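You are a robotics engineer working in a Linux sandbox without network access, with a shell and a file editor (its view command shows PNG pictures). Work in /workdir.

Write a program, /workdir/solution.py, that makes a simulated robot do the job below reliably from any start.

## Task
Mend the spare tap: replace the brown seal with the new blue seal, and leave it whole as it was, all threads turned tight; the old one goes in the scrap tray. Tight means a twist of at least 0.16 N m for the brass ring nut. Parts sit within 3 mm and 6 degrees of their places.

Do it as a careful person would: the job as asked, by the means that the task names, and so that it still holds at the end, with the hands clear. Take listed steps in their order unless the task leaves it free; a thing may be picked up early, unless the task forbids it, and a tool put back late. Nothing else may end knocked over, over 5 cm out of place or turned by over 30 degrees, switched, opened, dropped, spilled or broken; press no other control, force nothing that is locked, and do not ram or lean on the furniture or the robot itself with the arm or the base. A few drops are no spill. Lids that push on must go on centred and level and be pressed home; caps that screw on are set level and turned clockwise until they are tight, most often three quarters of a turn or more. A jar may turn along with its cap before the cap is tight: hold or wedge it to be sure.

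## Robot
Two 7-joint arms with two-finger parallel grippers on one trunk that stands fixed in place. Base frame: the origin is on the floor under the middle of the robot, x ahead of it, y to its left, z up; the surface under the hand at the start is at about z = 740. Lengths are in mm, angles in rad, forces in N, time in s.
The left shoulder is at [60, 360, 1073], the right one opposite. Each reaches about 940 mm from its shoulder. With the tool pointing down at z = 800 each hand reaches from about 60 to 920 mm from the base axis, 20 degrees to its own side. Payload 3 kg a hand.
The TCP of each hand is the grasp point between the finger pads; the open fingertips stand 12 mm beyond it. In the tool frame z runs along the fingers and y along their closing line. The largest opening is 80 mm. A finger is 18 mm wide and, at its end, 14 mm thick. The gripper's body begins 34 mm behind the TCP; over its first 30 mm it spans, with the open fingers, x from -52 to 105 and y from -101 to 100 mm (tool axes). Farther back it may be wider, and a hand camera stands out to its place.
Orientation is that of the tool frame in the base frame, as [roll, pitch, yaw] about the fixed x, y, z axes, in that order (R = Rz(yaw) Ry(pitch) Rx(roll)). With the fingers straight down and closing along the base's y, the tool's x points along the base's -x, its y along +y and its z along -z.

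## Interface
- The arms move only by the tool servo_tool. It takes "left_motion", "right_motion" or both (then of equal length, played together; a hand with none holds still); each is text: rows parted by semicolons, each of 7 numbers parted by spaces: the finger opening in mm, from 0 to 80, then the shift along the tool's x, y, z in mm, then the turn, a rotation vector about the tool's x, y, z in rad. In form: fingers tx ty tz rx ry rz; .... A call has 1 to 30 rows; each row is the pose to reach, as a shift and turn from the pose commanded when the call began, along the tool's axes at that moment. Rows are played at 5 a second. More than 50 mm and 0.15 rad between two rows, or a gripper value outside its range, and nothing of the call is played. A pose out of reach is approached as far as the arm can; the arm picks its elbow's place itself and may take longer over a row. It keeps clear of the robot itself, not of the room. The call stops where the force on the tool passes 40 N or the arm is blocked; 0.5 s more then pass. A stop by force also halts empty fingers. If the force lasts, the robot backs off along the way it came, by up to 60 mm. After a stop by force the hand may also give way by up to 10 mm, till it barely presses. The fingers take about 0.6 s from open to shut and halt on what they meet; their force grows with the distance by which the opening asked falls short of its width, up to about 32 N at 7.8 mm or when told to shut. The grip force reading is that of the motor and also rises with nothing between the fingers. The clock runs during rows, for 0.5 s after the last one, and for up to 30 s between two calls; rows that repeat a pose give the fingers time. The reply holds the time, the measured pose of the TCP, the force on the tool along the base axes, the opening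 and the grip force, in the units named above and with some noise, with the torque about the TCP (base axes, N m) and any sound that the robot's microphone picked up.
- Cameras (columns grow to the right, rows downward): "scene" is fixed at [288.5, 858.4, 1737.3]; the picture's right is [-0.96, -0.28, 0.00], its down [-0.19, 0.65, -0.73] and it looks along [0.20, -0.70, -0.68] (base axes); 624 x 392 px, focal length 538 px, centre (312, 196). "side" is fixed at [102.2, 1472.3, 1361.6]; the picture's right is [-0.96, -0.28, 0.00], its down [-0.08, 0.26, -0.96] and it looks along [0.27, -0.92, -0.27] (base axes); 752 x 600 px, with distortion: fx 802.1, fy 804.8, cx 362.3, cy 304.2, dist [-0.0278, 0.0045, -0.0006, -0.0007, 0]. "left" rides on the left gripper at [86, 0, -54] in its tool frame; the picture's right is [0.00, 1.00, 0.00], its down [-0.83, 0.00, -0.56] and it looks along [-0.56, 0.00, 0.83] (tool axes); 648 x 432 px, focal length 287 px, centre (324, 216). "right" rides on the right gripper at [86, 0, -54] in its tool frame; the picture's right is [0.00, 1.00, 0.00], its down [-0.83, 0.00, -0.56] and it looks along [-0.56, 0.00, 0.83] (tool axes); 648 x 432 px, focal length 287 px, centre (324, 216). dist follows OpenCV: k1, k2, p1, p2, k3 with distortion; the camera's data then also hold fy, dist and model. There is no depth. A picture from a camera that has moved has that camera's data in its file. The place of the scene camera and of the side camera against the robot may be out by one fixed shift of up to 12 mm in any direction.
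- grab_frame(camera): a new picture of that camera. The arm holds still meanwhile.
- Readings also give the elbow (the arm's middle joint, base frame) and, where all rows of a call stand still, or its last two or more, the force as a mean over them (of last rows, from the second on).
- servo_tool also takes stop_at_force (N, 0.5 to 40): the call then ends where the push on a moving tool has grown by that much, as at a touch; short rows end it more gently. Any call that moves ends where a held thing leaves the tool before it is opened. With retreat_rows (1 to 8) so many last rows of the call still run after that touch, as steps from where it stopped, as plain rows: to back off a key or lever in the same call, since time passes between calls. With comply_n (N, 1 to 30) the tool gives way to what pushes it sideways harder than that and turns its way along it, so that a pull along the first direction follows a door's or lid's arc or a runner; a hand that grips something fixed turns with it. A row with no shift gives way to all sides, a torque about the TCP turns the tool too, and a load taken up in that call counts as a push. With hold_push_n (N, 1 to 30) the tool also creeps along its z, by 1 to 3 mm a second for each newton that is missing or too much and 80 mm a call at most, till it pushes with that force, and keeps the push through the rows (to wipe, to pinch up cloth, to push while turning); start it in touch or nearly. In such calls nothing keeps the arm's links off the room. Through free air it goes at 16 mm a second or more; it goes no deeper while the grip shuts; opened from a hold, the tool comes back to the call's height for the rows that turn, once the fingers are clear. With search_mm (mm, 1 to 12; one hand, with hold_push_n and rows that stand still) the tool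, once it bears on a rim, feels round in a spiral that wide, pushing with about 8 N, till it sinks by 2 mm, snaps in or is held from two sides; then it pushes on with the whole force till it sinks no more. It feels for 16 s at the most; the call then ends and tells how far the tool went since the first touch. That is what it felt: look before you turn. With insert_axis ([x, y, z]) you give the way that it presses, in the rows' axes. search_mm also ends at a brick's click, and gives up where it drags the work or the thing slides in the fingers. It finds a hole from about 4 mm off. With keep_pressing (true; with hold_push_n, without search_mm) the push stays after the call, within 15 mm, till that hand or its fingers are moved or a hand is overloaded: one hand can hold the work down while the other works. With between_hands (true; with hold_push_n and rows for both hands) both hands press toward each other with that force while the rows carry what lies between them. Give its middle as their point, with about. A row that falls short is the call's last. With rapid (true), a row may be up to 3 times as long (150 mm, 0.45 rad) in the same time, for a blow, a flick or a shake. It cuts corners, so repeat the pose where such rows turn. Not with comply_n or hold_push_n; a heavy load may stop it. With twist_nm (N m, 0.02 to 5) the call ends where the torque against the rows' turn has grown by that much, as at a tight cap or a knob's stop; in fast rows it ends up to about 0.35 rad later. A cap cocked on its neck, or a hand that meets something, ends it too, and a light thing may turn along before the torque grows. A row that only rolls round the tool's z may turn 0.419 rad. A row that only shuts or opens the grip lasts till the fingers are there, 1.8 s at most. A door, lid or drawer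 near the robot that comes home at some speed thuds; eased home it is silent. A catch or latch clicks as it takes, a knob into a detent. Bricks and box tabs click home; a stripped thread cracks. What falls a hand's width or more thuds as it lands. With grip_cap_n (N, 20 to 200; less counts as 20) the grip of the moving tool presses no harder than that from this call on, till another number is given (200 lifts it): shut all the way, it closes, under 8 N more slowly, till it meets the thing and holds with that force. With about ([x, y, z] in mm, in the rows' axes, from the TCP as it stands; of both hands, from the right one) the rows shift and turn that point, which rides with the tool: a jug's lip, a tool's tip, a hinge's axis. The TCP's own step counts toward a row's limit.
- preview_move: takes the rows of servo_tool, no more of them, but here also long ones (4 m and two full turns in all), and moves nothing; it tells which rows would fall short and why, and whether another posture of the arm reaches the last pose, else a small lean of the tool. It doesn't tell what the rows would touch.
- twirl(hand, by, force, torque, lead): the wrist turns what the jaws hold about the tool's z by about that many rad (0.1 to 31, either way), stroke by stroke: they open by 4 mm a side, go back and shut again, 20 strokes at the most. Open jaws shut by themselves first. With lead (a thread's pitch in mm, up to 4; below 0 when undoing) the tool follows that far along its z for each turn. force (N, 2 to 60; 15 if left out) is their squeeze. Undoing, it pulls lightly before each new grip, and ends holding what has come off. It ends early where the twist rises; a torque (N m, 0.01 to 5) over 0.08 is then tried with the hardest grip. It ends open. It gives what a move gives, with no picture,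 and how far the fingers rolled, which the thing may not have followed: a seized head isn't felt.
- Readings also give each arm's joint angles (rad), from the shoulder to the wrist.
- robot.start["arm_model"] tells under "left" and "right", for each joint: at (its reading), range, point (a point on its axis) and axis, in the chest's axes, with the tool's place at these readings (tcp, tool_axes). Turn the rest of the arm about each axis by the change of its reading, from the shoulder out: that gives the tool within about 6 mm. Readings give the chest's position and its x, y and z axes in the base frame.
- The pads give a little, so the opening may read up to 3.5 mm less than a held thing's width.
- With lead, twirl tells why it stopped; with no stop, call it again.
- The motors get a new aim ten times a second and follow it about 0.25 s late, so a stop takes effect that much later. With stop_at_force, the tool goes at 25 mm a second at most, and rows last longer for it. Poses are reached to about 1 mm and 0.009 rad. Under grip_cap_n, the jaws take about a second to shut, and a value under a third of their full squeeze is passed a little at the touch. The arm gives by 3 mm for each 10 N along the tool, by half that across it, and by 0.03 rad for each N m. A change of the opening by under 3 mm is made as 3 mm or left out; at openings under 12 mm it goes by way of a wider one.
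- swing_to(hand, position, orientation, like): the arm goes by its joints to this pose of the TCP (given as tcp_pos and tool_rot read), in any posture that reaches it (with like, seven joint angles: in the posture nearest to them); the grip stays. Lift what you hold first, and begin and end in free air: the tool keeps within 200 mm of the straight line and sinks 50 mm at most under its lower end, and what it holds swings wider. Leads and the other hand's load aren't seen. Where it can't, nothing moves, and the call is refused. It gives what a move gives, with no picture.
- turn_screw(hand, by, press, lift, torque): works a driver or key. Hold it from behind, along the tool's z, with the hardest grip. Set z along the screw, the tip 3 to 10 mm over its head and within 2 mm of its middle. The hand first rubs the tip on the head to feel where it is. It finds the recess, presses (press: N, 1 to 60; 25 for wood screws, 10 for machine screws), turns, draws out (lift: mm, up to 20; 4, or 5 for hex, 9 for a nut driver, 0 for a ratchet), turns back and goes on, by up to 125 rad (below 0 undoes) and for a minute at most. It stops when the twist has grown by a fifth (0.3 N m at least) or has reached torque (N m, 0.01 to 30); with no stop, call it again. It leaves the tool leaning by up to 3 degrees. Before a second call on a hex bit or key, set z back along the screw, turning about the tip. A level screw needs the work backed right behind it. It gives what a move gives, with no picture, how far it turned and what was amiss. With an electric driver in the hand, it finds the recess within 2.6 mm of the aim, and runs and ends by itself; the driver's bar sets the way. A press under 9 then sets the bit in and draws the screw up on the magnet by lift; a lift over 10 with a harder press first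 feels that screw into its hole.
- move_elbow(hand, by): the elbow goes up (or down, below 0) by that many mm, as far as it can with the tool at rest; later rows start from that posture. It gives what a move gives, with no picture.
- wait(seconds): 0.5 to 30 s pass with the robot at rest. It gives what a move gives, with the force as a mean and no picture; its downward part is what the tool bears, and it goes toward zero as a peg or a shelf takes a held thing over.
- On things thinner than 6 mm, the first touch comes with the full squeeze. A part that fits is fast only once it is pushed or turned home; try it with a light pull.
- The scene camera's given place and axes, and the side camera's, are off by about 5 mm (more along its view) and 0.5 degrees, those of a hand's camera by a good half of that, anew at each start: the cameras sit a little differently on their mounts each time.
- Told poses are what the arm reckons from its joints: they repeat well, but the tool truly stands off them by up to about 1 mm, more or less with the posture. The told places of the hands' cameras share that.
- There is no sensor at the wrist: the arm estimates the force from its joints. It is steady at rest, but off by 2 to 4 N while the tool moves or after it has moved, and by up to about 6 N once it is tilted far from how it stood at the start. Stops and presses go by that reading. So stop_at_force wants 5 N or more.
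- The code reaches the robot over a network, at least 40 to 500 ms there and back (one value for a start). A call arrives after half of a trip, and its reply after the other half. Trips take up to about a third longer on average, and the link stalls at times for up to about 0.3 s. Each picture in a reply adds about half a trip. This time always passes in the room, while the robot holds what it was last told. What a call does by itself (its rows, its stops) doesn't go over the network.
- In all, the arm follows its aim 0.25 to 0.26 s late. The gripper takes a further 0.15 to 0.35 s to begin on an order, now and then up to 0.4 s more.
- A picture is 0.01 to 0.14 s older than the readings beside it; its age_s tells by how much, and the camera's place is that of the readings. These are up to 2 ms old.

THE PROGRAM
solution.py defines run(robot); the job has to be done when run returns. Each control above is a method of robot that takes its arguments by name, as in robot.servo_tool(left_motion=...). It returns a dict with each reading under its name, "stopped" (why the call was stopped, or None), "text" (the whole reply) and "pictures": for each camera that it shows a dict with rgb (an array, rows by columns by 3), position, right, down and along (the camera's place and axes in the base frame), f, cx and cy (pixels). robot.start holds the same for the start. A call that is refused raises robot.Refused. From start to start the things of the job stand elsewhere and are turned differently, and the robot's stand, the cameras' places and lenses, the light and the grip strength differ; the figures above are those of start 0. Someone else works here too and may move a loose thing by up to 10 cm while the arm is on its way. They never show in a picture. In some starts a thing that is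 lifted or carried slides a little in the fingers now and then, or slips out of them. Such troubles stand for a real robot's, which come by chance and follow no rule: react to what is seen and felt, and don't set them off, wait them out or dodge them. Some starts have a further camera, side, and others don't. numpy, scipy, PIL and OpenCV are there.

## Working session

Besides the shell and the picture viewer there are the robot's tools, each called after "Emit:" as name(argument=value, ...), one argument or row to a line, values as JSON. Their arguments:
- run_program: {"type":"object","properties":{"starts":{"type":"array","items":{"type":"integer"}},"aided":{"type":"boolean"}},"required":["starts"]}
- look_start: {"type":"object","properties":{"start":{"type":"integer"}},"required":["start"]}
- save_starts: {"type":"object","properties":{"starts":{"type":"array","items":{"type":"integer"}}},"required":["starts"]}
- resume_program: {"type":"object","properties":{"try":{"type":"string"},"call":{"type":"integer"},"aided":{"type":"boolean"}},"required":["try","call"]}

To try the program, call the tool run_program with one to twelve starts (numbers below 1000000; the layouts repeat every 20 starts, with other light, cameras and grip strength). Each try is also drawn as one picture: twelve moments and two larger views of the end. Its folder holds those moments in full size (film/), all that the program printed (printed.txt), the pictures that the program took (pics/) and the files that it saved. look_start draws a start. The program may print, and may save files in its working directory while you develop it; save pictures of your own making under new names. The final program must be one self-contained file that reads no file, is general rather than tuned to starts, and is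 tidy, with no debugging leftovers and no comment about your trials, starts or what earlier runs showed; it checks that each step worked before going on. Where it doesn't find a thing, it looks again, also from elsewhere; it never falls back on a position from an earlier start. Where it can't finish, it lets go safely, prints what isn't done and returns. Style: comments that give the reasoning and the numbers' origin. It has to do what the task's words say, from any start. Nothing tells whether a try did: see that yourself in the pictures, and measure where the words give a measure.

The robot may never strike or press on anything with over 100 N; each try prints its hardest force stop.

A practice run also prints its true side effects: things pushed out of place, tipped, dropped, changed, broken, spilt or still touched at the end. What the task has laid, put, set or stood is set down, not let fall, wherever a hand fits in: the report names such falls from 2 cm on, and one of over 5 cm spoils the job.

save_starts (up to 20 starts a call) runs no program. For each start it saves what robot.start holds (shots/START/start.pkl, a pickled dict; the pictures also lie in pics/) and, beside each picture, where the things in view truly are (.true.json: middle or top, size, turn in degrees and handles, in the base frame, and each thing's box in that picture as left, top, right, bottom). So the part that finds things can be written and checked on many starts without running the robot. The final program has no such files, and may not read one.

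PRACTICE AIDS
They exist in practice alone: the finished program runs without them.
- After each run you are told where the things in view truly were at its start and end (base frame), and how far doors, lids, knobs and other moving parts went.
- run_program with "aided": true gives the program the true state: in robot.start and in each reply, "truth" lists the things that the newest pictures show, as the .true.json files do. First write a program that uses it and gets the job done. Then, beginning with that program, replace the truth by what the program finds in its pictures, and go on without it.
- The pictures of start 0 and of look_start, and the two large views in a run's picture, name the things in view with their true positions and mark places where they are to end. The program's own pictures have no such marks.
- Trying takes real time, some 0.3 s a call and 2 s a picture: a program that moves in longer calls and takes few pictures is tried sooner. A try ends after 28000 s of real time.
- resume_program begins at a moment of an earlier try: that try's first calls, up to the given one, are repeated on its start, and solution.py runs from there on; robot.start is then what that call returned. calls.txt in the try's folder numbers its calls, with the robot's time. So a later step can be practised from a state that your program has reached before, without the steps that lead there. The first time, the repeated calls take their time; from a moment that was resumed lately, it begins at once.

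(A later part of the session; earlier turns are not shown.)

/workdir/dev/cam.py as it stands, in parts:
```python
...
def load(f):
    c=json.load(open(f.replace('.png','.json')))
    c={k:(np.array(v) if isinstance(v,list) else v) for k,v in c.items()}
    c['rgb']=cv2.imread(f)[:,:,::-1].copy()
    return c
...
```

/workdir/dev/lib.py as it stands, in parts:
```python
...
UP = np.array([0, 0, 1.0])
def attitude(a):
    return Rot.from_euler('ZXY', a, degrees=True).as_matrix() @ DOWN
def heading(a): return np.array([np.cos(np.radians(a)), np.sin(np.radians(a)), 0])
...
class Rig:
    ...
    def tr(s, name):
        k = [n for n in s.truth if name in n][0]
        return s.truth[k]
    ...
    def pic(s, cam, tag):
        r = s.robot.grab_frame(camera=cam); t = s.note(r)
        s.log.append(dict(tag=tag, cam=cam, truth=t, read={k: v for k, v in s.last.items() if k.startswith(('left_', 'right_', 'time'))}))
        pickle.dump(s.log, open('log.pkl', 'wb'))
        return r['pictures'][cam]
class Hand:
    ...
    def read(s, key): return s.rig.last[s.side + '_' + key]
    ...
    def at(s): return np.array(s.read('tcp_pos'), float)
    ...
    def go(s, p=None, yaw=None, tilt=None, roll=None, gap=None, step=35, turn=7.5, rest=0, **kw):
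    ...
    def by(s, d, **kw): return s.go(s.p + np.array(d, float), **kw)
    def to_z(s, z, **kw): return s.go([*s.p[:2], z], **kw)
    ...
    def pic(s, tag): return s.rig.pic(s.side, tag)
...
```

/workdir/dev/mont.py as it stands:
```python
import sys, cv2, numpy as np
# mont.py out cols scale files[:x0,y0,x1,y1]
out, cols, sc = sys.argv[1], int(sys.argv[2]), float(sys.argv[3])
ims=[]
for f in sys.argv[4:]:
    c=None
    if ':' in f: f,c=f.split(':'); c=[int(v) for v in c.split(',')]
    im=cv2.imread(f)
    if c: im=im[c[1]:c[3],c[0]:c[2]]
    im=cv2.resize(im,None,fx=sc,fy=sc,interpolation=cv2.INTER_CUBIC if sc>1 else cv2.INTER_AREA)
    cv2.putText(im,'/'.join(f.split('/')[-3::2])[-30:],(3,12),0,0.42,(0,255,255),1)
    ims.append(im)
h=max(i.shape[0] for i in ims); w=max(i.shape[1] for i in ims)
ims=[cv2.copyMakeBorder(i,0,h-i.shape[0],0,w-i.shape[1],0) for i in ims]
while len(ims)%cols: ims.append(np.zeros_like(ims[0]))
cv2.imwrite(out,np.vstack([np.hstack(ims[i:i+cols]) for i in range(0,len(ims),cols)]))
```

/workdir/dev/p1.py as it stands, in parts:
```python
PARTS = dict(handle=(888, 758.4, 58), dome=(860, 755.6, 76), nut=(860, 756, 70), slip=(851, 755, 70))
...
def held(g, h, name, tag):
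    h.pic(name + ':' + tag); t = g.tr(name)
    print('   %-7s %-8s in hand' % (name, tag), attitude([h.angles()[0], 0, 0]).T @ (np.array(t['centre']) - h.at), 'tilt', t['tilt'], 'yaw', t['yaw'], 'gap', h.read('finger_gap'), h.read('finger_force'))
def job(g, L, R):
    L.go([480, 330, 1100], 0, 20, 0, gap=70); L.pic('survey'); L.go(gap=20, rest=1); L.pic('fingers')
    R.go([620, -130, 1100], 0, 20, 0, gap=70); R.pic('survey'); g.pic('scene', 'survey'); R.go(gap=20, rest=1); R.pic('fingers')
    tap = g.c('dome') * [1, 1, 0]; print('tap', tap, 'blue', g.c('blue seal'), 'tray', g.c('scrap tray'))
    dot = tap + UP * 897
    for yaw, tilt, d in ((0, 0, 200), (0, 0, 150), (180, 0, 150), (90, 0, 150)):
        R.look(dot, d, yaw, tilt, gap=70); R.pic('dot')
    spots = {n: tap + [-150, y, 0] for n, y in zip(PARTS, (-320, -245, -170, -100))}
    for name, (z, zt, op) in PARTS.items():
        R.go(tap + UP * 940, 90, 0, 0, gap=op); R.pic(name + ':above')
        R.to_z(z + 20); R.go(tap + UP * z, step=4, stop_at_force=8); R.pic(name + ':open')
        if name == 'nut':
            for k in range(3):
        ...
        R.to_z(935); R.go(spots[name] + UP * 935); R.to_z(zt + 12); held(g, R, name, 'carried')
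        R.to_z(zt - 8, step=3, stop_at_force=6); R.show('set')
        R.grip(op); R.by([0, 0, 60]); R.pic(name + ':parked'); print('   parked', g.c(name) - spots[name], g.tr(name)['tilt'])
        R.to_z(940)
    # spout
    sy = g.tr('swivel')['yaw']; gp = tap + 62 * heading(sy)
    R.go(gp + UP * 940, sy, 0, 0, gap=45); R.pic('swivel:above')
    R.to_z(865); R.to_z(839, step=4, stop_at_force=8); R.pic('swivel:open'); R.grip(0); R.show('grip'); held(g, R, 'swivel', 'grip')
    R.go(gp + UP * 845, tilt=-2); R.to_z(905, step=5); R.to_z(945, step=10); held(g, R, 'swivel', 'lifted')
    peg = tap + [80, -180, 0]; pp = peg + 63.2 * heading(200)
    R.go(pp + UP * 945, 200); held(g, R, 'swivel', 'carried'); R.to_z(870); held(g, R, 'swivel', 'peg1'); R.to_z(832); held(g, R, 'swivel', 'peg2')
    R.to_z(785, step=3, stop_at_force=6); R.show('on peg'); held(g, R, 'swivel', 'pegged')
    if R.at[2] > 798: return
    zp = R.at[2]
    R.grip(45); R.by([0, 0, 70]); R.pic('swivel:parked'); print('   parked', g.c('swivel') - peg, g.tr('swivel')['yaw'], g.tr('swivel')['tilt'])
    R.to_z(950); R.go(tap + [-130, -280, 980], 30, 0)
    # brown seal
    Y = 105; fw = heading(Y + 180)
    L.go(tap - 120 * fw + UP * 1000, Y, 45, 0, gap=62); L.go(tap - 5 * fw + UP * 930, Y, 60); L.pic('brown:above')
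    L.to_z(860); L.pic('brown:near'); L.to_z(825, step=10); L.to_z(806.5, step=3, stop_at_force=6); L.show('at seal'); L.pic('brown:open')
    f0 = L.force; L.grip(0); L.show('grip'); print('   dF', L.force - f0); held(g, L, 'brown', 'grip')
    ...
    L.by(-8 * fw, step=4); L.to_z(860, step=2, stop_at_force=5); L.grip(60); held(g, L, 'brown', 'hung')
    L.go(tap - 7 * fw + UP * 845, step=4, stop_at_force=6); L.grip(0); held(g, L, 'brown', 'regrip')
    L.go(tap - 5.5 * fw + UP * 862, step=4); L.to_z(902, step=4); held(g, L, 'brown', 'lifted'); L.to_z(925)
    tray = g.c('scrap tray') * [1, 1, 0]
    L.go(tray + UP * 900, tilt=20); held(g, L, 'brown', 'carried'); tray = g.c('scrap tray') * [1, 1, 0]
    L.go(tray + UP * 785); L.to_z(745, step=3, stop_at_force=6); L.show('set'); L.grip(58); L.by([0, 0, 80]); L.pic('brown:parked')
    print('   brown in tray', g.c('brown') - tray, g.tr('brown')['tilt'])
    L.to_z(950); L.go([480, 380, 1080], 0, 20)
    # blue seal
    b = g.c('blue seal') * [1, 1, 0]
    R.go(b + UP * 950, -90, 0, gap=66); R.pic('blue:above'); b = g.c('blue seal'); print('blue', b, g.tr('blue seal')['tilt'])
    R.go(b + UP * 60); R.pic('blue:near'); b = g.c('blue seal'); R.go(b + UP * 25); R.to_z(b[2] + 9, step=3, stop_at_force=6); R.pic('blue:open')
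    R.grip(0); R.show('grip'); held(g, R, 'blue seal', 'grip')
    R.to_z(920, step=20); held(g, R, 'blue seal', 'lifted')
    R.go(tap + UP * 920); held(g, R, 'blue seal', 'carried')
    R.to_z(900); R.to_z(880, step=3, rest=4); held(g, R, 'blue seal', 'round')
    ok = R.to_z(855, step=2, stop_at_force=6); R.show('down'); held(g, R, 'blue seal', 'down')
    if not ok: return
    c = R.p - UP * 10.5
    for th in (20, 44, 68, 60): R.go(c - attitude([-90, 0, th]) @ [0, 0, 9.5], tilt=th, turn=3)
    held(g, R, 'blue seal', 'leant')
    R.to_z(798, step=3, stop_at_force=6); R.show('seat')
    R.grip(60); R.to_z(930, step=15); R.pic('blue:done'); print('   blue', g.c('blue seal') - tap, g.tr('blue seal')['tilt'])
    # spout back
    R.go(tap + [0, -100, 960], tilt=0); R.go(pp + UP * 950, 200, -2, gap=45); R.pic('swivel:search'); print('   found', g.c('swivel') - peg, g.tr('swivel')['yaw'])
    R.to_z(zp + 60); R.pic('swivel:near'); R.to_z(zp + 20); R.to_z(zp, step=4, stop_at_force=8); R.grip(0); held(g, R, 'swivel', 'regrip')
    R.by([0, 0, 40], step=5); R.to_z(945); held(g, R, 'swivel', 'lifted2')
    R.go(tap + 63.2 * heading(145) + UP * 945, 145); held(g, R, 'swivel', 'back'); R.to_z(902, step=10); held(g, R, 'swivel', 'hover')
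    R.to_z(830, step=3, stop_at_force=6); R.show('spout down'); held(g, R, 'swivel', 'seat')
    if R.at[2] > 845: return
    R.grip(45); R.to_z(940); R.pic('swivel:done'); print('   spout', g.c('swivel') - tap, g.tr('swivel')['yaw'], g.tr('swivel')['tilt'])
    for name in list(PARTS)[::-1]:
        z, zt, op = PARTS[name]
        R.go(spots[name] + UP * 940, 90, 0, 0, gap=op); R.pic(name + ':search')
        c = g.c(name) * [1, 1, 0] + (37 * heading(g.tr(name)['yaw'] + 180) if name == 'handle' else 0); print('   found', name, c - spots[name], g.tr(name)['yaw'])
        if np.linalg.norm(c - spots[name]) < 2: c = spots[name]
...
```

View /workdir/start0/pics/000_scene.png

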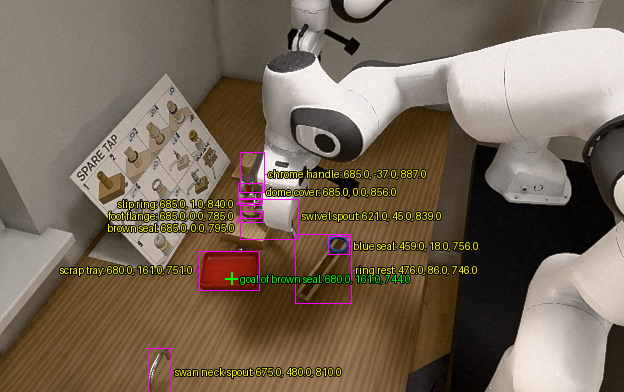

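```bash
cd /workdir && cat runs/035_start2/printed.txt; cat runs/035_start2/calls.txt | cut -c1-110 | tail -50; ls runs/035_start2/pics | grep png | wc -l
```

```text
tap [ 685. -200.    0.] blue [ 602. -139.  756.] tray [755.  10. 751.]
grip         t=26 [ 685.  -199.6  887.9] [90.1  -0.09 -0.23] F [-0.1 -0.1  3.8] gap 37.5 34.4  
   dF [ 0.8 -1.1  2.9]
   handle  grip     in hand [37.4   0.07  0.9 ] tilt 0 yaw -90.0 gap 37.5 34.4
   handle  lifted   in hand [38.   -0.13  0.2 ] tilt 0 yaw -90.0 gap 37.5 34.6
   handle  carried  in hand [37.8  -0.91  0.7 ] tilt 0 yaw -90.0 gap 37.5 35.0
set          t=36 [ 534.6 -519.2  759.6] [89.99 -0.21 -0.11] F [-1.   1.2  1. ] gap 37.5 35.0 stopped in row 6 (right hand): the force on the tool changed by as much as was asked; the  
   parked [  2. -37. 758.] 0
grip         t=48 [ 684.7 -199.5  859.8] [89.87  0.21  0.  ] F [-5.6  0.   3.7] gap 56.1 34.5  
   dF [-3.  -1.1  2.2]
   dome    grip     in hand [ 0.5 -0.3  3.8] tilt 0 yaw -90.0 gap 56.1 34.5
   dome    lifted   in hand [0.8 0.2 3.6] tilt 0 yaw -90.0 gap 56.1 34.5
   dome    carried  in hand [ 0.79 -1.6   5.3 ] tilt 0 yaw -90.0 gap 56.1 34.9
set          t=57 [ 535.3 -444.8  756.7] [89.82 -0.03  0.11] F [-1.4  1.1  1.9] gap 56.1 35.1 stopped in row 5 (right hand): the force on the tool changed by as much as was asked; the  
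   parked [  1.   0. 752.] 0
twirl        t=136 [ 684.5 -200.9  863.2] [230.37  -1.01   0.11] F [-0.2  2.   2.2] gap 74.8 0.1  ['fingers rolled: -15.01', 'strokes: 6']
twirl        t=186 [ 684.1 -201.5  869.3] [230.31  -0.49   0.  ] F [ 0.   1.6 -0.3] gap 49.0 20.7 it has come off its thread and is still held ['fingers rolled: -9.425', 'strokes: 4']
   nut     off      in hand [ 1.79 -0.19  7.  ] tilt 1 yaw -141.0 gap 48.8 34.4
   nut     lifted   in hand [-0.9  -0.41  7.  ] tilt 1 yaw 79.0 gap 48.8 34.3
   nut     carried  in hand [-0.3 -1.5  7.8] tilt 1 yaw 79.0 gap 48.8 34.2
set          t=200 [ 535.9 -370.6  756.7] [90.1   0.03  0.11] F [-0.2  0.2  2. ] gap 48.8 34.1 stopped in row 6 (right hand): the force on the tool changed by as much as was asked; the  
   parked [  2.   0. 748.] 0
grip         t=211 [ 684.6 -200.2  851. ] [90.22 -0.03  0.11] F [-1.1 -0.5  0.9] gap 49.5 34.8  
   dF [ 0.1 -0.1 -0.1]
   slip    grip     in hand [-0.2 -0.4 11. ] tilt 2 yaw -83.0 gap 49.5 34.8
   slip    lifted   in hand [-0.7 -0.6 10.9] tilt 2 yaw -83.0 gap 49.5 35.2
   slip    carried  in hand [-1.2 -1.  11.8] tilt 2 yaw -83.0 gap 49.5 34.9
set          t=221 [ 534.7 -300.7  756.4] [90.1   0.02  0.06] F [-1.8 -0.2  3. ] gap 49.5 34.9 stopped in row 6 (right hand): the force on the tool changed by as much as was asked; the  
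   parked [  0.   0. 744.] 0
grip         t=233 [ 632.9 -165.5  838.4] [145.68   0.21  -0.11] F [-1.7 -0.2  1.1] gap 18.9 35.2  
   swivel  grip     in hand [-16.57  -1.4    0.4 ] tilt 2 yaw 145.0 gap 18.9 35.2
   swivel  lifted   in hand [-16.56  -1.55  -0.1 ] tilt 1 yaw 146.0 gap 18.9 35.1
   swivel  carried  in hand [-14.88  -0.58  -0.1 ] tilt 0 yaw -160.0 gap 18.6 35.1
   swivel  peg1     in hand [-14.72  -0.84  -1.  ] tilt 0 yaw -160.0 gap 18.6 35.3
   swivel  peg2     in hand [-14.7  -0.3  -0.3] tilt 0 yaw -160.0 gap 18.6 35.6
on peg       t=247 [ 706.2 -402.   792.6] [200.11   0.09  -2.12] F [-0.7  1.9 -0.6] gap 18.6 34.8 stopped in row 15 (right hand): the force on the tool changed by as much as was asked; the 
   swivel  pegged   in hand [-14.71  -1.13  -0.4 ] tilt 1 yaw -160.0 gap 18.6 34.8
   parked [-75. -27. 791.] -160.0 3
at seal      t=268 [ 684.2 -195.5  808.1] [104.89   0.16  59.99] F [-0.6  1.6  0.5] gap 62.1 0.1  
grip         t=270 [ 683.7 -195.1  807.7] [104.97   0.25  59.93] F [-0.4  1.2 -0.3] gap 49.2 35.5  
   dF [ 0.2 -0.4 -0.8]
   brown   grip     in hand [ 5.07  0.01 11.7 ] tilt 1 yaw -88.0 gap 49.2 35.5
   brown   up       in hand [ 5.08 -0.81 12.2 ] tilt 1 yaw -88.0 gap 49.2 34.9
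   brown   hung     in hand [ 4.37 -0.07 18.1 ] tilt 36 yaw -89.0 gap 60.3 0.1
   brown   regrip   in hand [-1.25 -0.75 -9.  ] tilt 36 yaw -91.0 gap 49.5 35.1
   brown   lifted   in hand [-0.31 -0.39  1.1 ] tilt 37 yaw -89.0 gap 23.2 34.5
   brown   carried  in hand [-0.61 -1.2   0.1 ] tilt 4 yaw -87.0 gap 23.0 35.1
set          t=294 [755.4   9.6 758.6] [104.97   0.09  20.11] F [-0.2  0.5  0.3] gap 23.0 35.0 stopped in row 12 (left hand): the force on the tool changed by as much as was asked; the  
   brown in tray [ -2.   0. 748.] 0
blue [ 602. -139.  756.] 0
STOP         t=309 [ 600.4 -139.2  786.4] [-89.82  -0.32  -0.23] F [-1.9  0.1  4.3] gap 65.3 0.0 stopped in row 1 (right hand): the force on the tool passed its limit at 40 N (the reading ['stops so far: 1, the hardest at 40 N']
grip         t=312 [ 600.5 -139.   786.2] [-89.93  -0.09  -0.17] F [-0.9  1.1  1.5] gap 0.0 27.3  ['stops so far: 1, the hardest at 40 N']
   blue seal grip     in hand [-0.   1.5 30.2] tilt 0 yaw -109.0 gap 0.0 27.3
   blue seal lifted   in hand [  0.6   1.6 163.5] tilt 0 yaw -109.0 gap 0.0 26.8
   blue seal carried  in hand [ 61.76 -82.5  163.1 ] tilt 0 yaw -109.0 gap 0.0 27.2
OFF [ 1.3  0.  14.3] t=319 [ 686.3 -200.   894.3] [-89.82   0.09  -0.06] F [-8.9 -1.8 28.5] gap 0.0 27.1  ['stops so far: 1, the hardest at 40 N']
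   blue seal round    in hand [ 61.27 -84.1  138.3 ] tilt 0 yaw -109.0 gap 0.0 27.1
down         t=321 [ 687.  -199.6  894.2] [-89.82  -0.32  -0.11] F [0.  0.8 2.7] gap 0.0 26.9 stopped in row 3 (right hand): the force on the tool changed by as much as was asked; the  ['stops so far: 1, the hardest at 40 N']
   blue seal down     in hand [ 60.87 -84.81 138.2 ] tilt 0 yaw -109.0 gap 0.0 26.9
123 261.1 s servo_tool
124 263.2 s servo_tool
125 263.3 s grab_frame
126 264.6 s servo_tool
127 264.6 s grab_frame
128 266.1 s servo_tool
129 268.1 s servo_tool
130 268.2 s grab_frame
131 269.9 s servo_tool
132 270.0 s grab_frame
133 273.0 s servo_tool
134 273.1 s grab_frame
135 274.4 s servo_tool
136 276.3 s servo_tool
137 277.9 s servo_tool
138 278.0 s grab_frame
139 280.1 s servo_tool
140 282.2 s servo_tool
141 282.3 s grab_frame
142 283.9 s servo_tool
143 286.5 s servo_tool
144 286.6 s grab_frame
145 287.5 s servo_tool
146 289.5 s servo_tool
147 289.6 s grab_frame
148 291.0 s servo_tool
149 294.0 s servo_tool
150 295.8 s servo_tool
151 297.0 s servo_tool
152 297.1 s grab_frame
153 298.6 s servo_tool
154 302.1 s servo_tool
155 306.2 s servo_tool
156 306.3 s grab_frame
157 307.8 s servo_tool
158 307.9 s grab_frame
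159 309.0 s servo_tool
160 310.1 s servo_tool
161 310.2 s grab_frame
162 312.1 s servo_tool
163 312.2 s grab_frame
164 314.2 s servo_tool
165 314.3 s grab_frame
166 315.6 s servo_tool
167 315.7 s grab_frame
168 316.6 s servo_tool
169 319.3 s servo_tool
170 319.4 s grab_frame
171 320.8 s servo_tool
172 320.8 s grab_frame
64
```

```bash
cd /workdir && python3 - <<'E'
import json,glob,numpy as np
for k in range(20):
    T={}
    for f in glob.glob(f'shots/{k}/pics/*.true.json'):
        for t in json.load(open(f))['things']: T[t['name']]=t
    tap=np.array(T['dome cover']['centre'])
    def rel(n): return (np.array(T[n]['centre'])-tap)[:2].astype(int).tolist(),T[n]['yaw']
    print(k,tap[:2],'blue',rel('blue seal'),'rest',rel('ring rest'),'tray',rel('scrap tray') if 'scrap tray' in T else None)
E
python3 - <<'E'
import re
s=open('/workdir/dev/p1.py').read()
s=s.replace("""    R.go(b + UP * 950, -90, 0, gap=66); R.pic('blue:above')""","""    by = blue_yaw(b, tap); print('yaw', by)
    R.go(b + UP * 950, by, 0, gap=66); R.pic('blue:above')""")
s=s.replace("""R.go(b + UP * 25); R.to_z(b[2] + 9""","""R.go(b + UP * 35); R.to_z(b[2] + 9""")
s=s.replace("R.go(tap + UP * 920); held(g, R, 'blue seal', 'carried')","R.go(tap + UP * 920, -90); held(g, R, 'blue seal', 'carried')")
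s=s.replace("if R.at[2] > 798: return","if R.at[2] > 812: return")
s+='''
def blue_yaw(b, tap):
    pts = [(x, y * 47, 12) for x in (-9, 9) for y in (-1, 1)] + [(x, y * 59, -22) for x in (-9, 9) for y in (-1, 1)]
    pts += [(x, y, -34) for x in (-20, 20) for y in range(-100, 101, 10)] + [(x, y, -45) for x in (-31, 31) for y in range(-100, 101, 10)] + [(-52, y, -44) for y in (-18, 0, 18)] + [(x, y, -51) for x in (80, 106) for y in (-13, 13)]
    best = None
    for yaw in range(-90, 91, 15):
        P = np.array([*b[:2], 765]) + np.array(pts) @ attitude([yaw, 0, 0]).T - tap
        d1 = np.where(P[:, 2] < 780, np.maximum(abs(P[:, 0]) - 50, abs(P[:, 1]) - 73), 99)
        d2 = np.where(P[:, 2] < 890, np.hypot(P[:, 0], P[:, 1]) - 29, 99)
        sc = min(d1.min(), d2.min(), 20) - 0.01 * abs(yaw + 90)
        if best is None or sc > best[0]: best = sc, yaw
    return best[1]
'''
open('/workdir/dev/p1.py','w').write(s)
a=s.index("def job(g, L, R):"); b=s.index("    # blue seal")
r=s[:a]+"""def job(g, L, R):
    tap = np.array([685., -200, 0]); peg = tap + [80, -180, 0]; pp = peg + 63.2 * heading(200); zp = 792.6
    spots = {n: tap + [-150, y, 0] for n, y in zip(PARTS, (-320, -245, -170, -100))}
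    g.pic('scene', 'x')
"""+s[b:]
open('/workdir/solution.py','w').write(open('/workdir/dev/lib.py').read()+r)
E
```

```text
0 [685.   0.] blue ([-226, 18], -104.0) rest ([-209, 86], -104.0) tray ([-5, 161], 17.0)
1 [685. -50.] blue ([-184, 121], -64.0) rest ([-215, 184], -64.0) tray ([70, 210], -90.0)
2 [ 685. -200.] blue ([-83, 61], -109.0) rest ([-60, 127], -109.0) tray ([70, 210], -90.0)
3 [685.   0.] blue ([-226, 88], -97.0) rest ([-217, 158], -97.0) tray ([70, 210], -90.0)
4 [ 685. -100.] blue ([-100, 122], -78.0) rest ([-114, 191], -78.0) tray ([70, 210], -90.0)Traceback (most recent call last):
  File "<stdin>", line 8, in <module>
  File "<stdin>", line 7, in rel
KeyError: 'ring rest'
```

Emit:
resume_program(
  try="035_start2",
  call=154,
  aided=true,
)

```text
start 2: the program ran to its end; ended at 368 s after 47 calls; force stops 0; side effects: mt spout is still touched; picture: runs/036_start2/film.png
truly, at the start (base frame, mm): foot gasket middle [685.0, -200.0, 777.0], turned -90.0 degrees; foot flange middle [685.0, -200.0, 785.0], turned -90.0 degrees; blue seal middle [602.0, -139.0, 756.0], turned -109.0 degrees; swivel spout middle [621.0, -155.0, 839.0], turned 145.0 degrees; slip ring middle [685.0, -200.0, 840.0], turned -90.0 degrees; dome cover middle [685.0, -200.0, 856.0], turned -90.0 degrees; chrome handle middle [685.0, -237.0, 887.0], turned -90.0 degrees; brown seal middle [685.0, -200.0, 795.0], turned -90.0 degrees; scrap top [755.0, 10.0, 744.0], turned -90.0 degrees; blue knob middle [575.0, 290.0, 753.0], turned -90.0 degrees; swan neck spout middle [675.0, 279.0, 810.0], turned -90.0 degrees; clear housing middle [565.0, 380.0, 804.0], turned -90.0 degrees; ring rest middle [625.0, -73.0, 746.0], turned -109.0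 degrees; clear housing middle [665.0, 380.0, 804.0], turned -90.0 degrees; scrap tray middle [755.0, 10.0, 751.0], turned -90.0 degrees; clear housing middle [765.0, 380.0, 804.0], turned -90.0 degrees
truly, at the end (base frame, mm): foot gasket middle [685.0, -200.0, 777.0], turned -90.0 degrees; foot flange middle [685.0, -200.0, 785.0], turned -90.0 degrees; blue seal middle [686.0, -200.0, 795.0], turned -168.0 degrees; swivel spout middle [620.0, -154.0, 869.0], turned 145.0 degrees; slip ring middle [535.0, -300.0, 744.0], turned -83.0 degrees; valve cartridge middle [685.0, -200.0, 853.0], turned -90.0 degrees; brass ring nut middle [537.0, -370.0, 748.0], turned 79.0 degrees; dome cover middle [536.0, -445.0, 752.0], turned -90.0 degrees; chrome handle middle [537.0, -557.0, 758.0], turned -89.0 degrees; brown seal middle [753.0, 10.0, 748.0], turned -88.0 degrees; scrap top [756.0, 10.0, 744.0], turned -90.0 degrees; ring rest middle [627.0, -69.0, 746.0], turned -109.0 degrees; scrap tray middle [756.0, 10.0, 751.0], turned -90.0 degrees; clear housing middle [565.0, 380.0, 804.0], turned -90.0 degrees; leaflet middle [926.0, -228.0, 873.0], turned -89.0 degrees; clear housing middle [665.0, 380.0, 804.0], turned -90.0 degrees
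yaw -30
blue [ 602. -139.  756.] 0
grip         t=312 [ 601.9 -138.9  765. ] [-30.     0.09   0.17] F [-0.7  0.2  3.1] gap 22.5 35.3  
   blue seal grip     in hand [-0.5   1.33  9.  ] tilt 0 yaw -109.0 gap 22.5 35.3
   blue seal lifted   in hand [-0.2   0.46  9.5 ] tilt 0 yaw -109.0 gap 22.5 35.6
   blue seal carried  in hand [0.3 0.1 8.9] tilt 0 yaw -168.0 gap 22.5 35.2
   blue seal round    in hand [0.9 0.2 8.8] tilt 0 yaw -169.0 gap 49.0 35.0
down         t=324 [ 685.1 -200.   854.8] [-90.22   0.02   0.  ] F [0.2 1.5 1.1] gap 49.0 35.1  
   blue seal down     in hand [ 1.  -0.1  8.8] tilt 0 yaw -169.0 gap 49.0 35.1
OFF [ 0.2  -1.19  3.24] t=330 [ 685.2 -210.   851.3] [-89.89   0.08  68.12] F [-1.6 -0.9 12.8] gap 49.2 35.2  
   blue seal leant    in hand [ 8.4  -0.12  7.5 ] tilt 1 yaw -168.0 gap 49.2 34.6
seat         t=336 [ 685.2 -209.   803.1] [-90.02  -0.05  59.93] F [ 1.1 -1.3  3.4] gap 49.2 35.1 stopped in row 18 (right hand): the force on the tool changed by as much as was asked; the 
   blue [  1.   0. 795.] 0
   found [-75. -27. 791.] -160.0
   swivel  regrip   in hand [-16.04   1.05   1.4 ] tilt 3 yaw -160.0 gap 18.6 34.9
   swivel  lifted2  in hand [-16.53   0.69   1.7 ] tilt 3 yaw -160.0 gap 18.6 35.2
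   swivel  back     in hand [-16.95  -1.24   1.8 ] tilt 3 yaw 146.0 gap 18.6 35.2
   swivel  hover    in hand [-16.39  -0.67   1.8 ] tilt 3 yaw 145.0 gap 18.6 35.3
spout down   t=368 [ 632.8 -164.2  871.3] [144.6    0.32  -1.83] F [-0.2  0.5 -0.9] gap 18.6 35.1 stopped in row 13 (right hand): the force on the tool changed by as much as was asked; the 
   swivel  seat     in hand [-16.34  -0.9    2.3 ] tilt 4 yaw 145.0 gap 18.6 35.1
```

```bash
cd /workdir && cat > dev/ls.py <<'E'
import sys,pickle,glob
d=sys.argv[1]
log=pickle.load(open(d+'/log.pkl','rb'))
fs=sorted(f for f in glob.glob(d+'/pics/*.png') if not f.split('/')[-1].startswith('000'))
fs=fs[-len(log):]
print(' '.join('%s=%s'%(f.split('/')[-1][:-4],l['tag']) for f,l in zip(fs,log)))
E
python3 dev/ls.py runs/035_start2; python3 dev/ls.py runs/036_start2; ls runs/036_start2/pics | head
```

```text
002_left=survey 004_left=fingers 007_right=survey 008_scene=survey 010_right=fingers 012_right=dot 014_right=dot 018_right=dot 020_right=dot 023_right=handle:above 026_right=handle:open 028_right=handle:grip 032_right=handle:lifted 037_right=handle:carried 041_right=handle:parked 045_right=dome:above 049_right=dome:open 051_right=dome:grip 054_right=dome:lifted 059_right=dome:carried 064_right=dome:parked 068_right=nut:above 071_right=nut:open 077_right=nut:off 081_right=nut:lifted 086_right=nut:carried 090_right=nut:parked 093_right=slip:above 097_right=slip:open 099_right=slip:grip 102_right=slip:lifted 107_right=slip:carried 111_right=slip:parked 114_right=swivel:above 118_right=swivel:open 120_right=swivel:grip 124_right=swivel:lifted 126_right=swivel:carried 128_right=swivel:peg1 131_right=swivel:peg2 133_right=swivel:pegged 136_right=swivel:parked 143_left=brown:above 145_left=brown:near 148_left=brown:open 151_left=brown:grip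 153_left=brown:up 157_left=brown:hung 160_left=brown:regrip 164_left=brown:lifted 167_left=brown:carried 172_left=brown:parked 177_right=blue:above 179_right=blue:near 182_right=blue:open 184_right=blue seal:grip 186_right=blue seal:lifted 188_right=blue seal:carried 192_right=blue seal:round 194_right=blue seal:down
178_scene=x 180_right=blue:above 182_right=blue:near 185_right=blue:open 187_right=blue seal:grip 189_right=blue seal:lifted 191_right=blue seal:carried 195_right=blue seal:round 197_right=blue seal:down 202_right=blue seal:leant 207_right=blue:done 211_right=swivel:search 213_right=swivel:near 218_right=swivel:regrip 221_right=swivel:lifted2 223_right=swivel:back 225_right=swivel:hover 227_right=swivel:seat
178_scene.json
178_scene.png
180_right.json
180_right.png
182_right.json
182_right.png
185_right.json
185_right.png
187_right.json
187_right.png
```

```bash
cd /workdir && A=runs/035_start2/pics; B=runs/036_start2/pics; python3 dev/mont.py /tmp/m.png 3 1 $A/114_right.png $A/120_right.png $A/124_right.png $A/126_right.png $A/128_right.png $A/131_right.png $B/211_right.png $B/213_right.png $B/225_right.png
```

```text
(no output)
```

View /tmp/m.png

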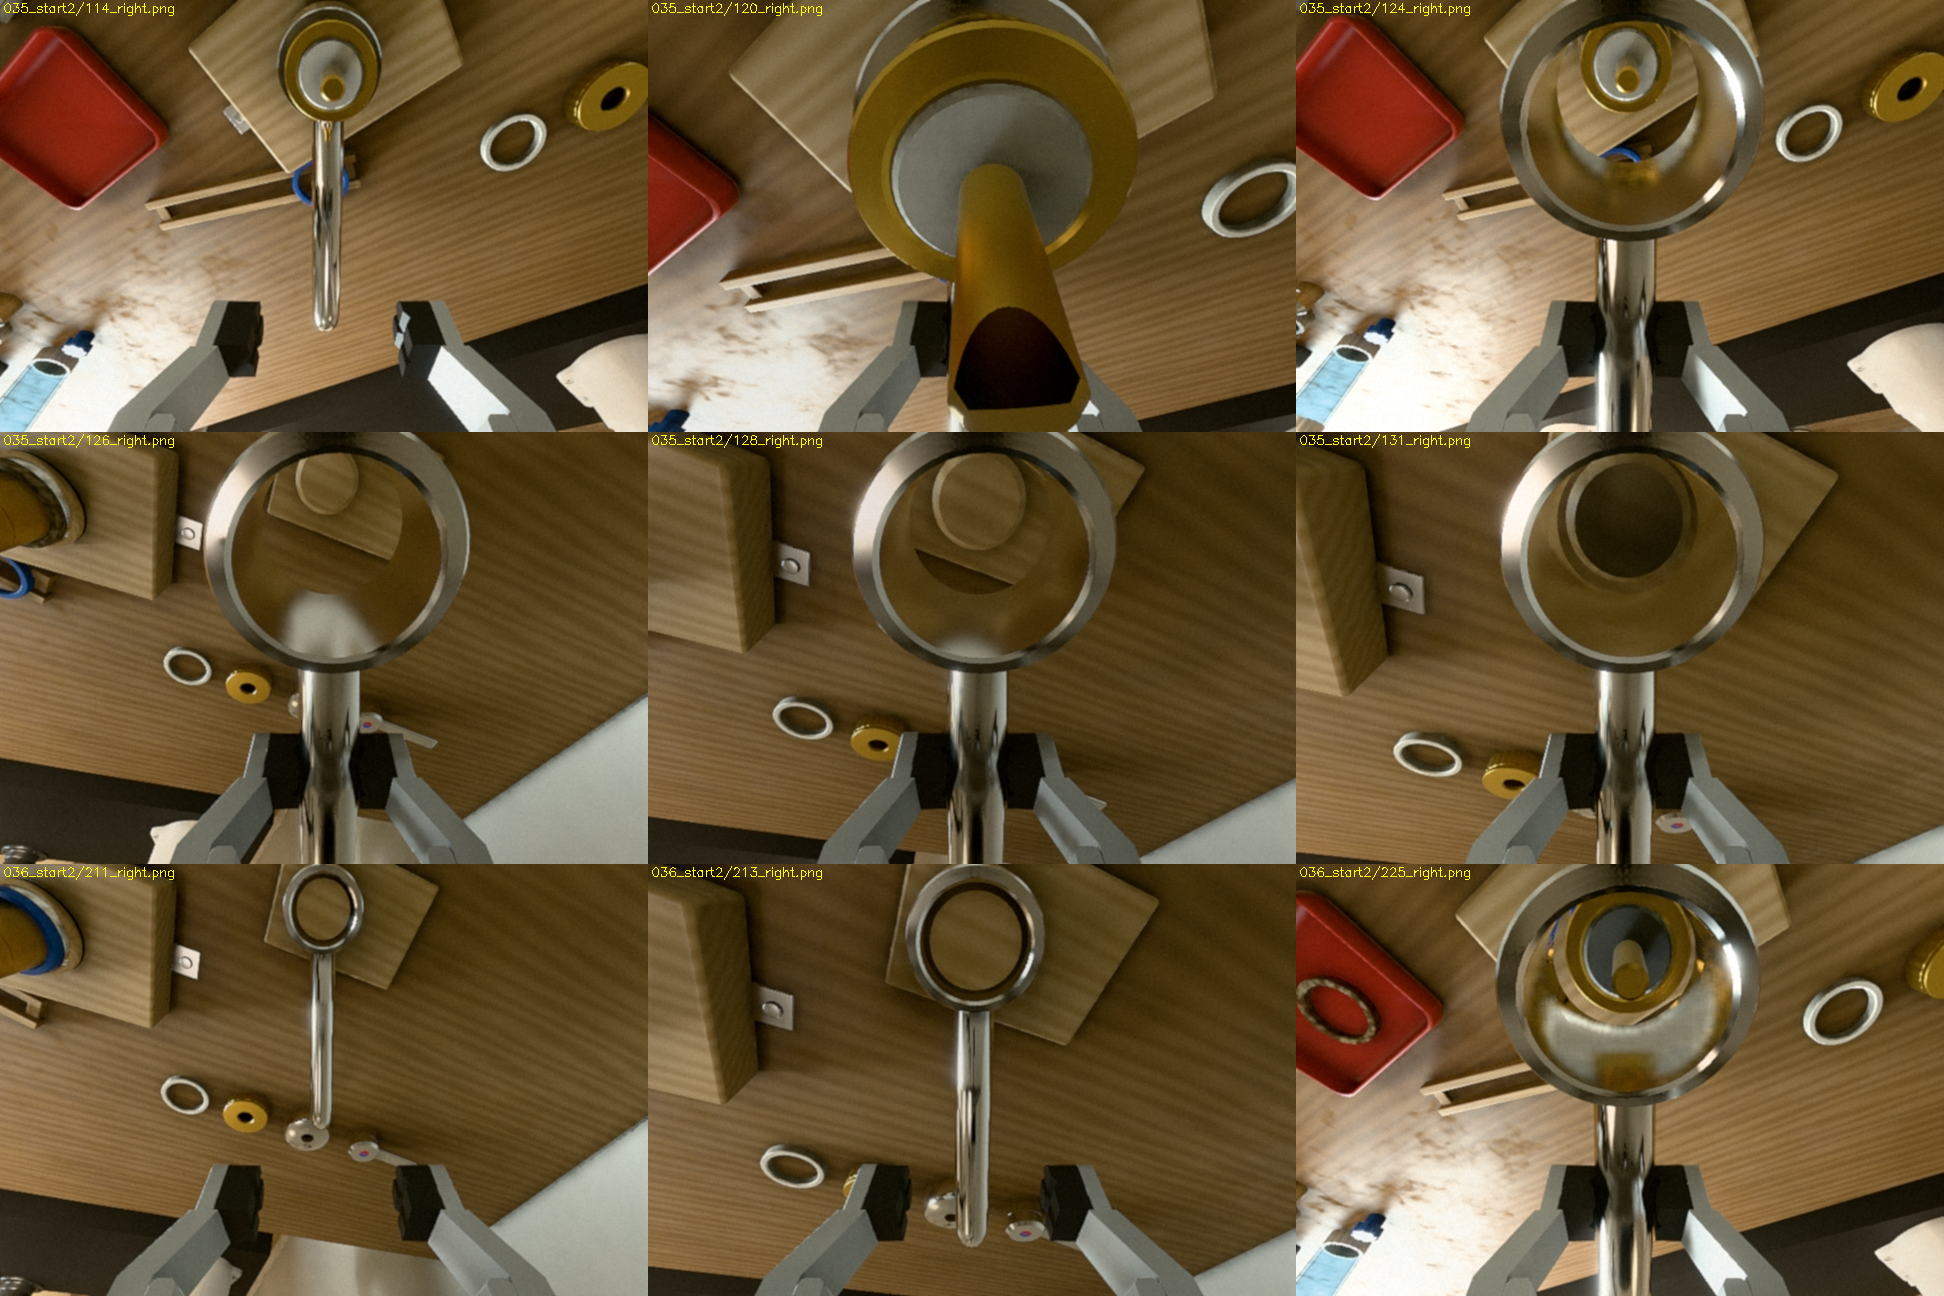

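```bash
cd /workdir && A=runs/035_start2/pics; python3 dev/mont.py /tmp/m.png 3 1 $A/023_right.png $A/032_right.png $A/041_right.png $A/045_right.png $A/054_right.png $A/064_right.png $A/068_right.png $A/081_right.png $A/090_right.png $A/093_right.png $A/102_right.png $A/111_right.png
```

```text
(no output)
```

View /tmp/m.png

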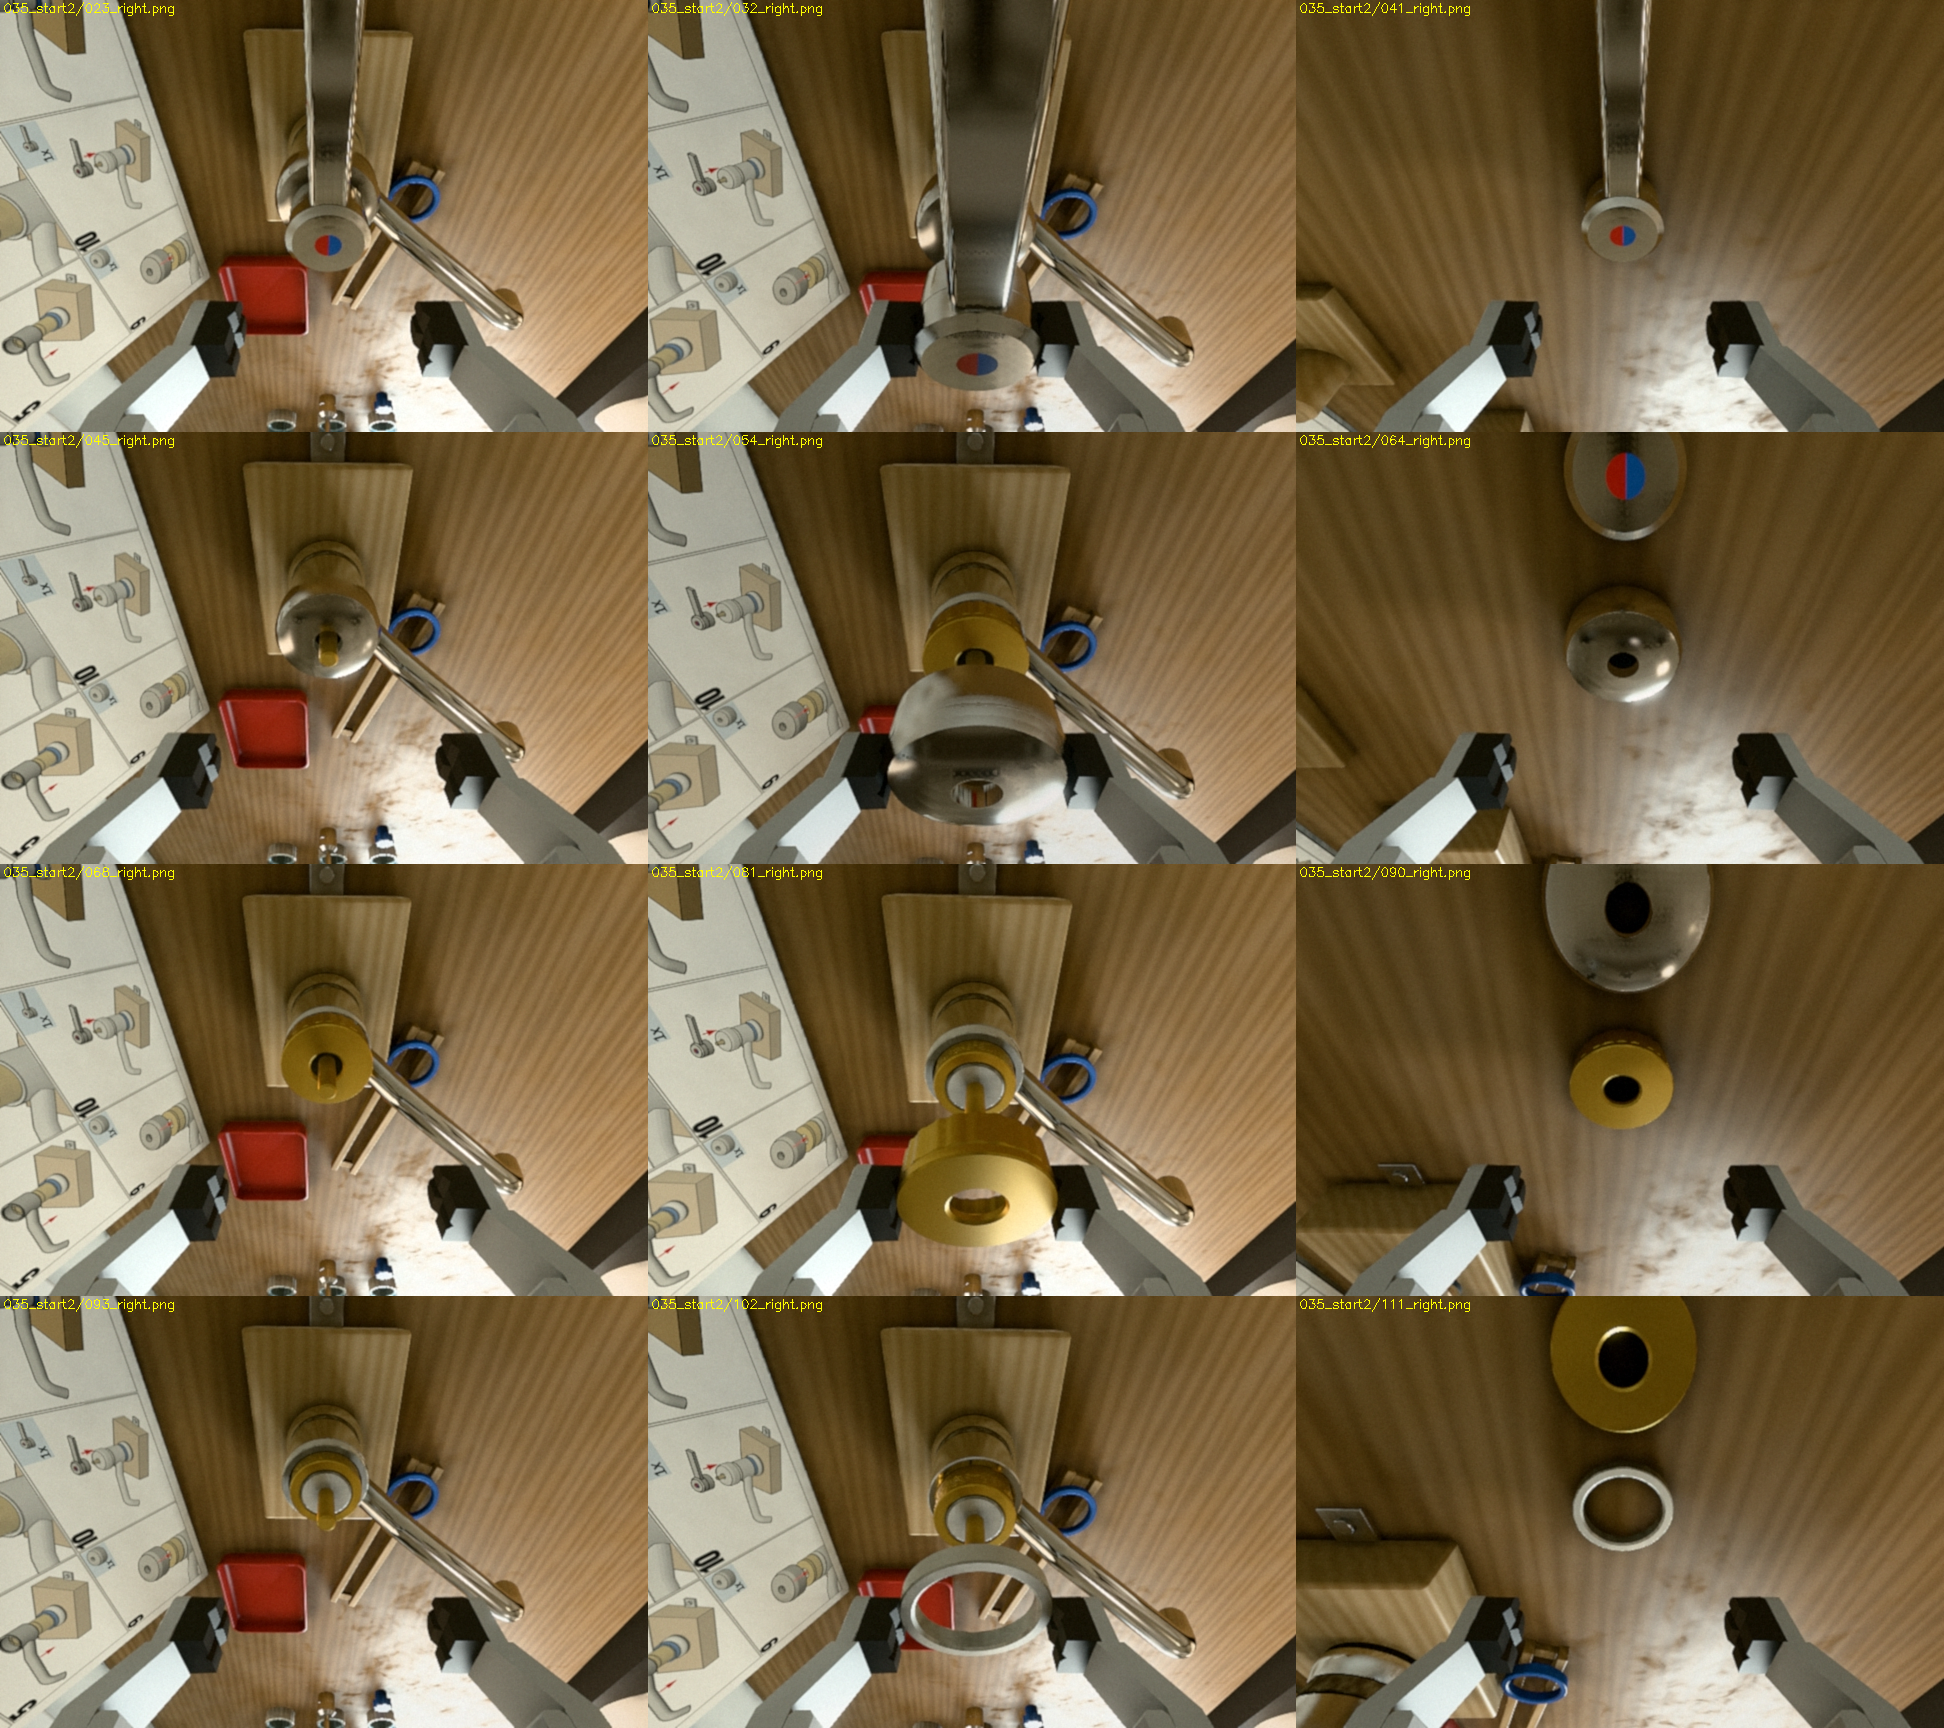

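```bash
cd /workdir && grep -n "" runs/036_start2/calls.txt | sed -n '178,200p' | cut -c1-60; python3 - <<'E'
s=open('/workdir/dev/p1.py').read()
s=s.replace("R.go(pp + UP * 950, 200, -2, gap=45)","R.go(pp + UP * 950, 200, 0, gap=45)")
s=s.replace("R.to_z(zp + 20); R.to_z(zp, step=4","R.to_z(zp + 20); R.to_z(790, step=4")
s=s.replace("""R.go(tap + 63.2 * heading(145) + UP * 945, 145); held(g, R, 'swivel', 'back'); R.to_z(902, step=10); held(g, R, 'swivel', 'hover')""",
"""R.go(tap + 63.2 * heading(145) + UP * 945, 145, -3.5); held(g, R, 'swivel', 'back'); R.to_z(902, step=10); held(g, R, 'swivel', 'hover'); centre(g, R, tap)""")
s=s.replace("R.to_z(832); held(g, R, 'swivel', 'peg2')","R.to_z(832); held(g, R, 'swivel', 'peg2'); centre(g, R, peg)")
s=s.replace("R.go(gp + UP * 845, tilt=-2)","R.go(gp + UP * 845, tilt=-2.5)")
s+='''
def centre(g, R, p):
    t = g.tr('swivel'); e = (p - (np.array(t['centre']) - 78.2 * heading(t['yaw']))) * [1, 1, 0]
    print('   centre', e); R.by(e)
'''
open('/workdir/dev/p1.py','w').write(s)
a=s.index("def job(g, L, R):"); b=s.index("    # spout back")
r=s[:a]+"""def job(g, L, R):
    tap = np.array([685., -200, 0]); peg = tap + [80, -180, 0]; pp = peg + 63.2 * heading(200); zp = 792.6
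    spots = {n: tap + [-150, y, 0] for n, y in zip(PARTS, (-320, -245, -170, -100))}
"""+s[b:]
open('/workdir/solution.py','w').write(open('/workdir/dev/lib.py').read()+r)
E
```

```text
178:178 331.5 s grab_frame
179:179 335.7 s servo_tool
180:180 337.1 s servo_tool
181:181 339.5 s servo_tool
182:182 339.6 s grab_frame
183:183 341.9 s servo_tool
184:184 346.9 s servo_tool
185:185 350.9 s servo_tool
186:186 351.0 s grab_frame
187:187 352.2 s servo_tool
188:188 352.3 s grab_frame
189:189 353.4 s servo_tool
190:190 355.0 s servo_tool
191:191 356.6 s servo_tool
192:192 356.7 s grab_frame
193:193 358.9 s servo_tool
194:194 360.3 s servo_tool
195:195 360.4 s grab_frame
196:196 362.7 s servo_tool
197:197 362.8 s grab_frame
198:198 364.4 s servo_tool
199:199 364.5 s grab_frame
200:200 367.8 s servo_tool
```

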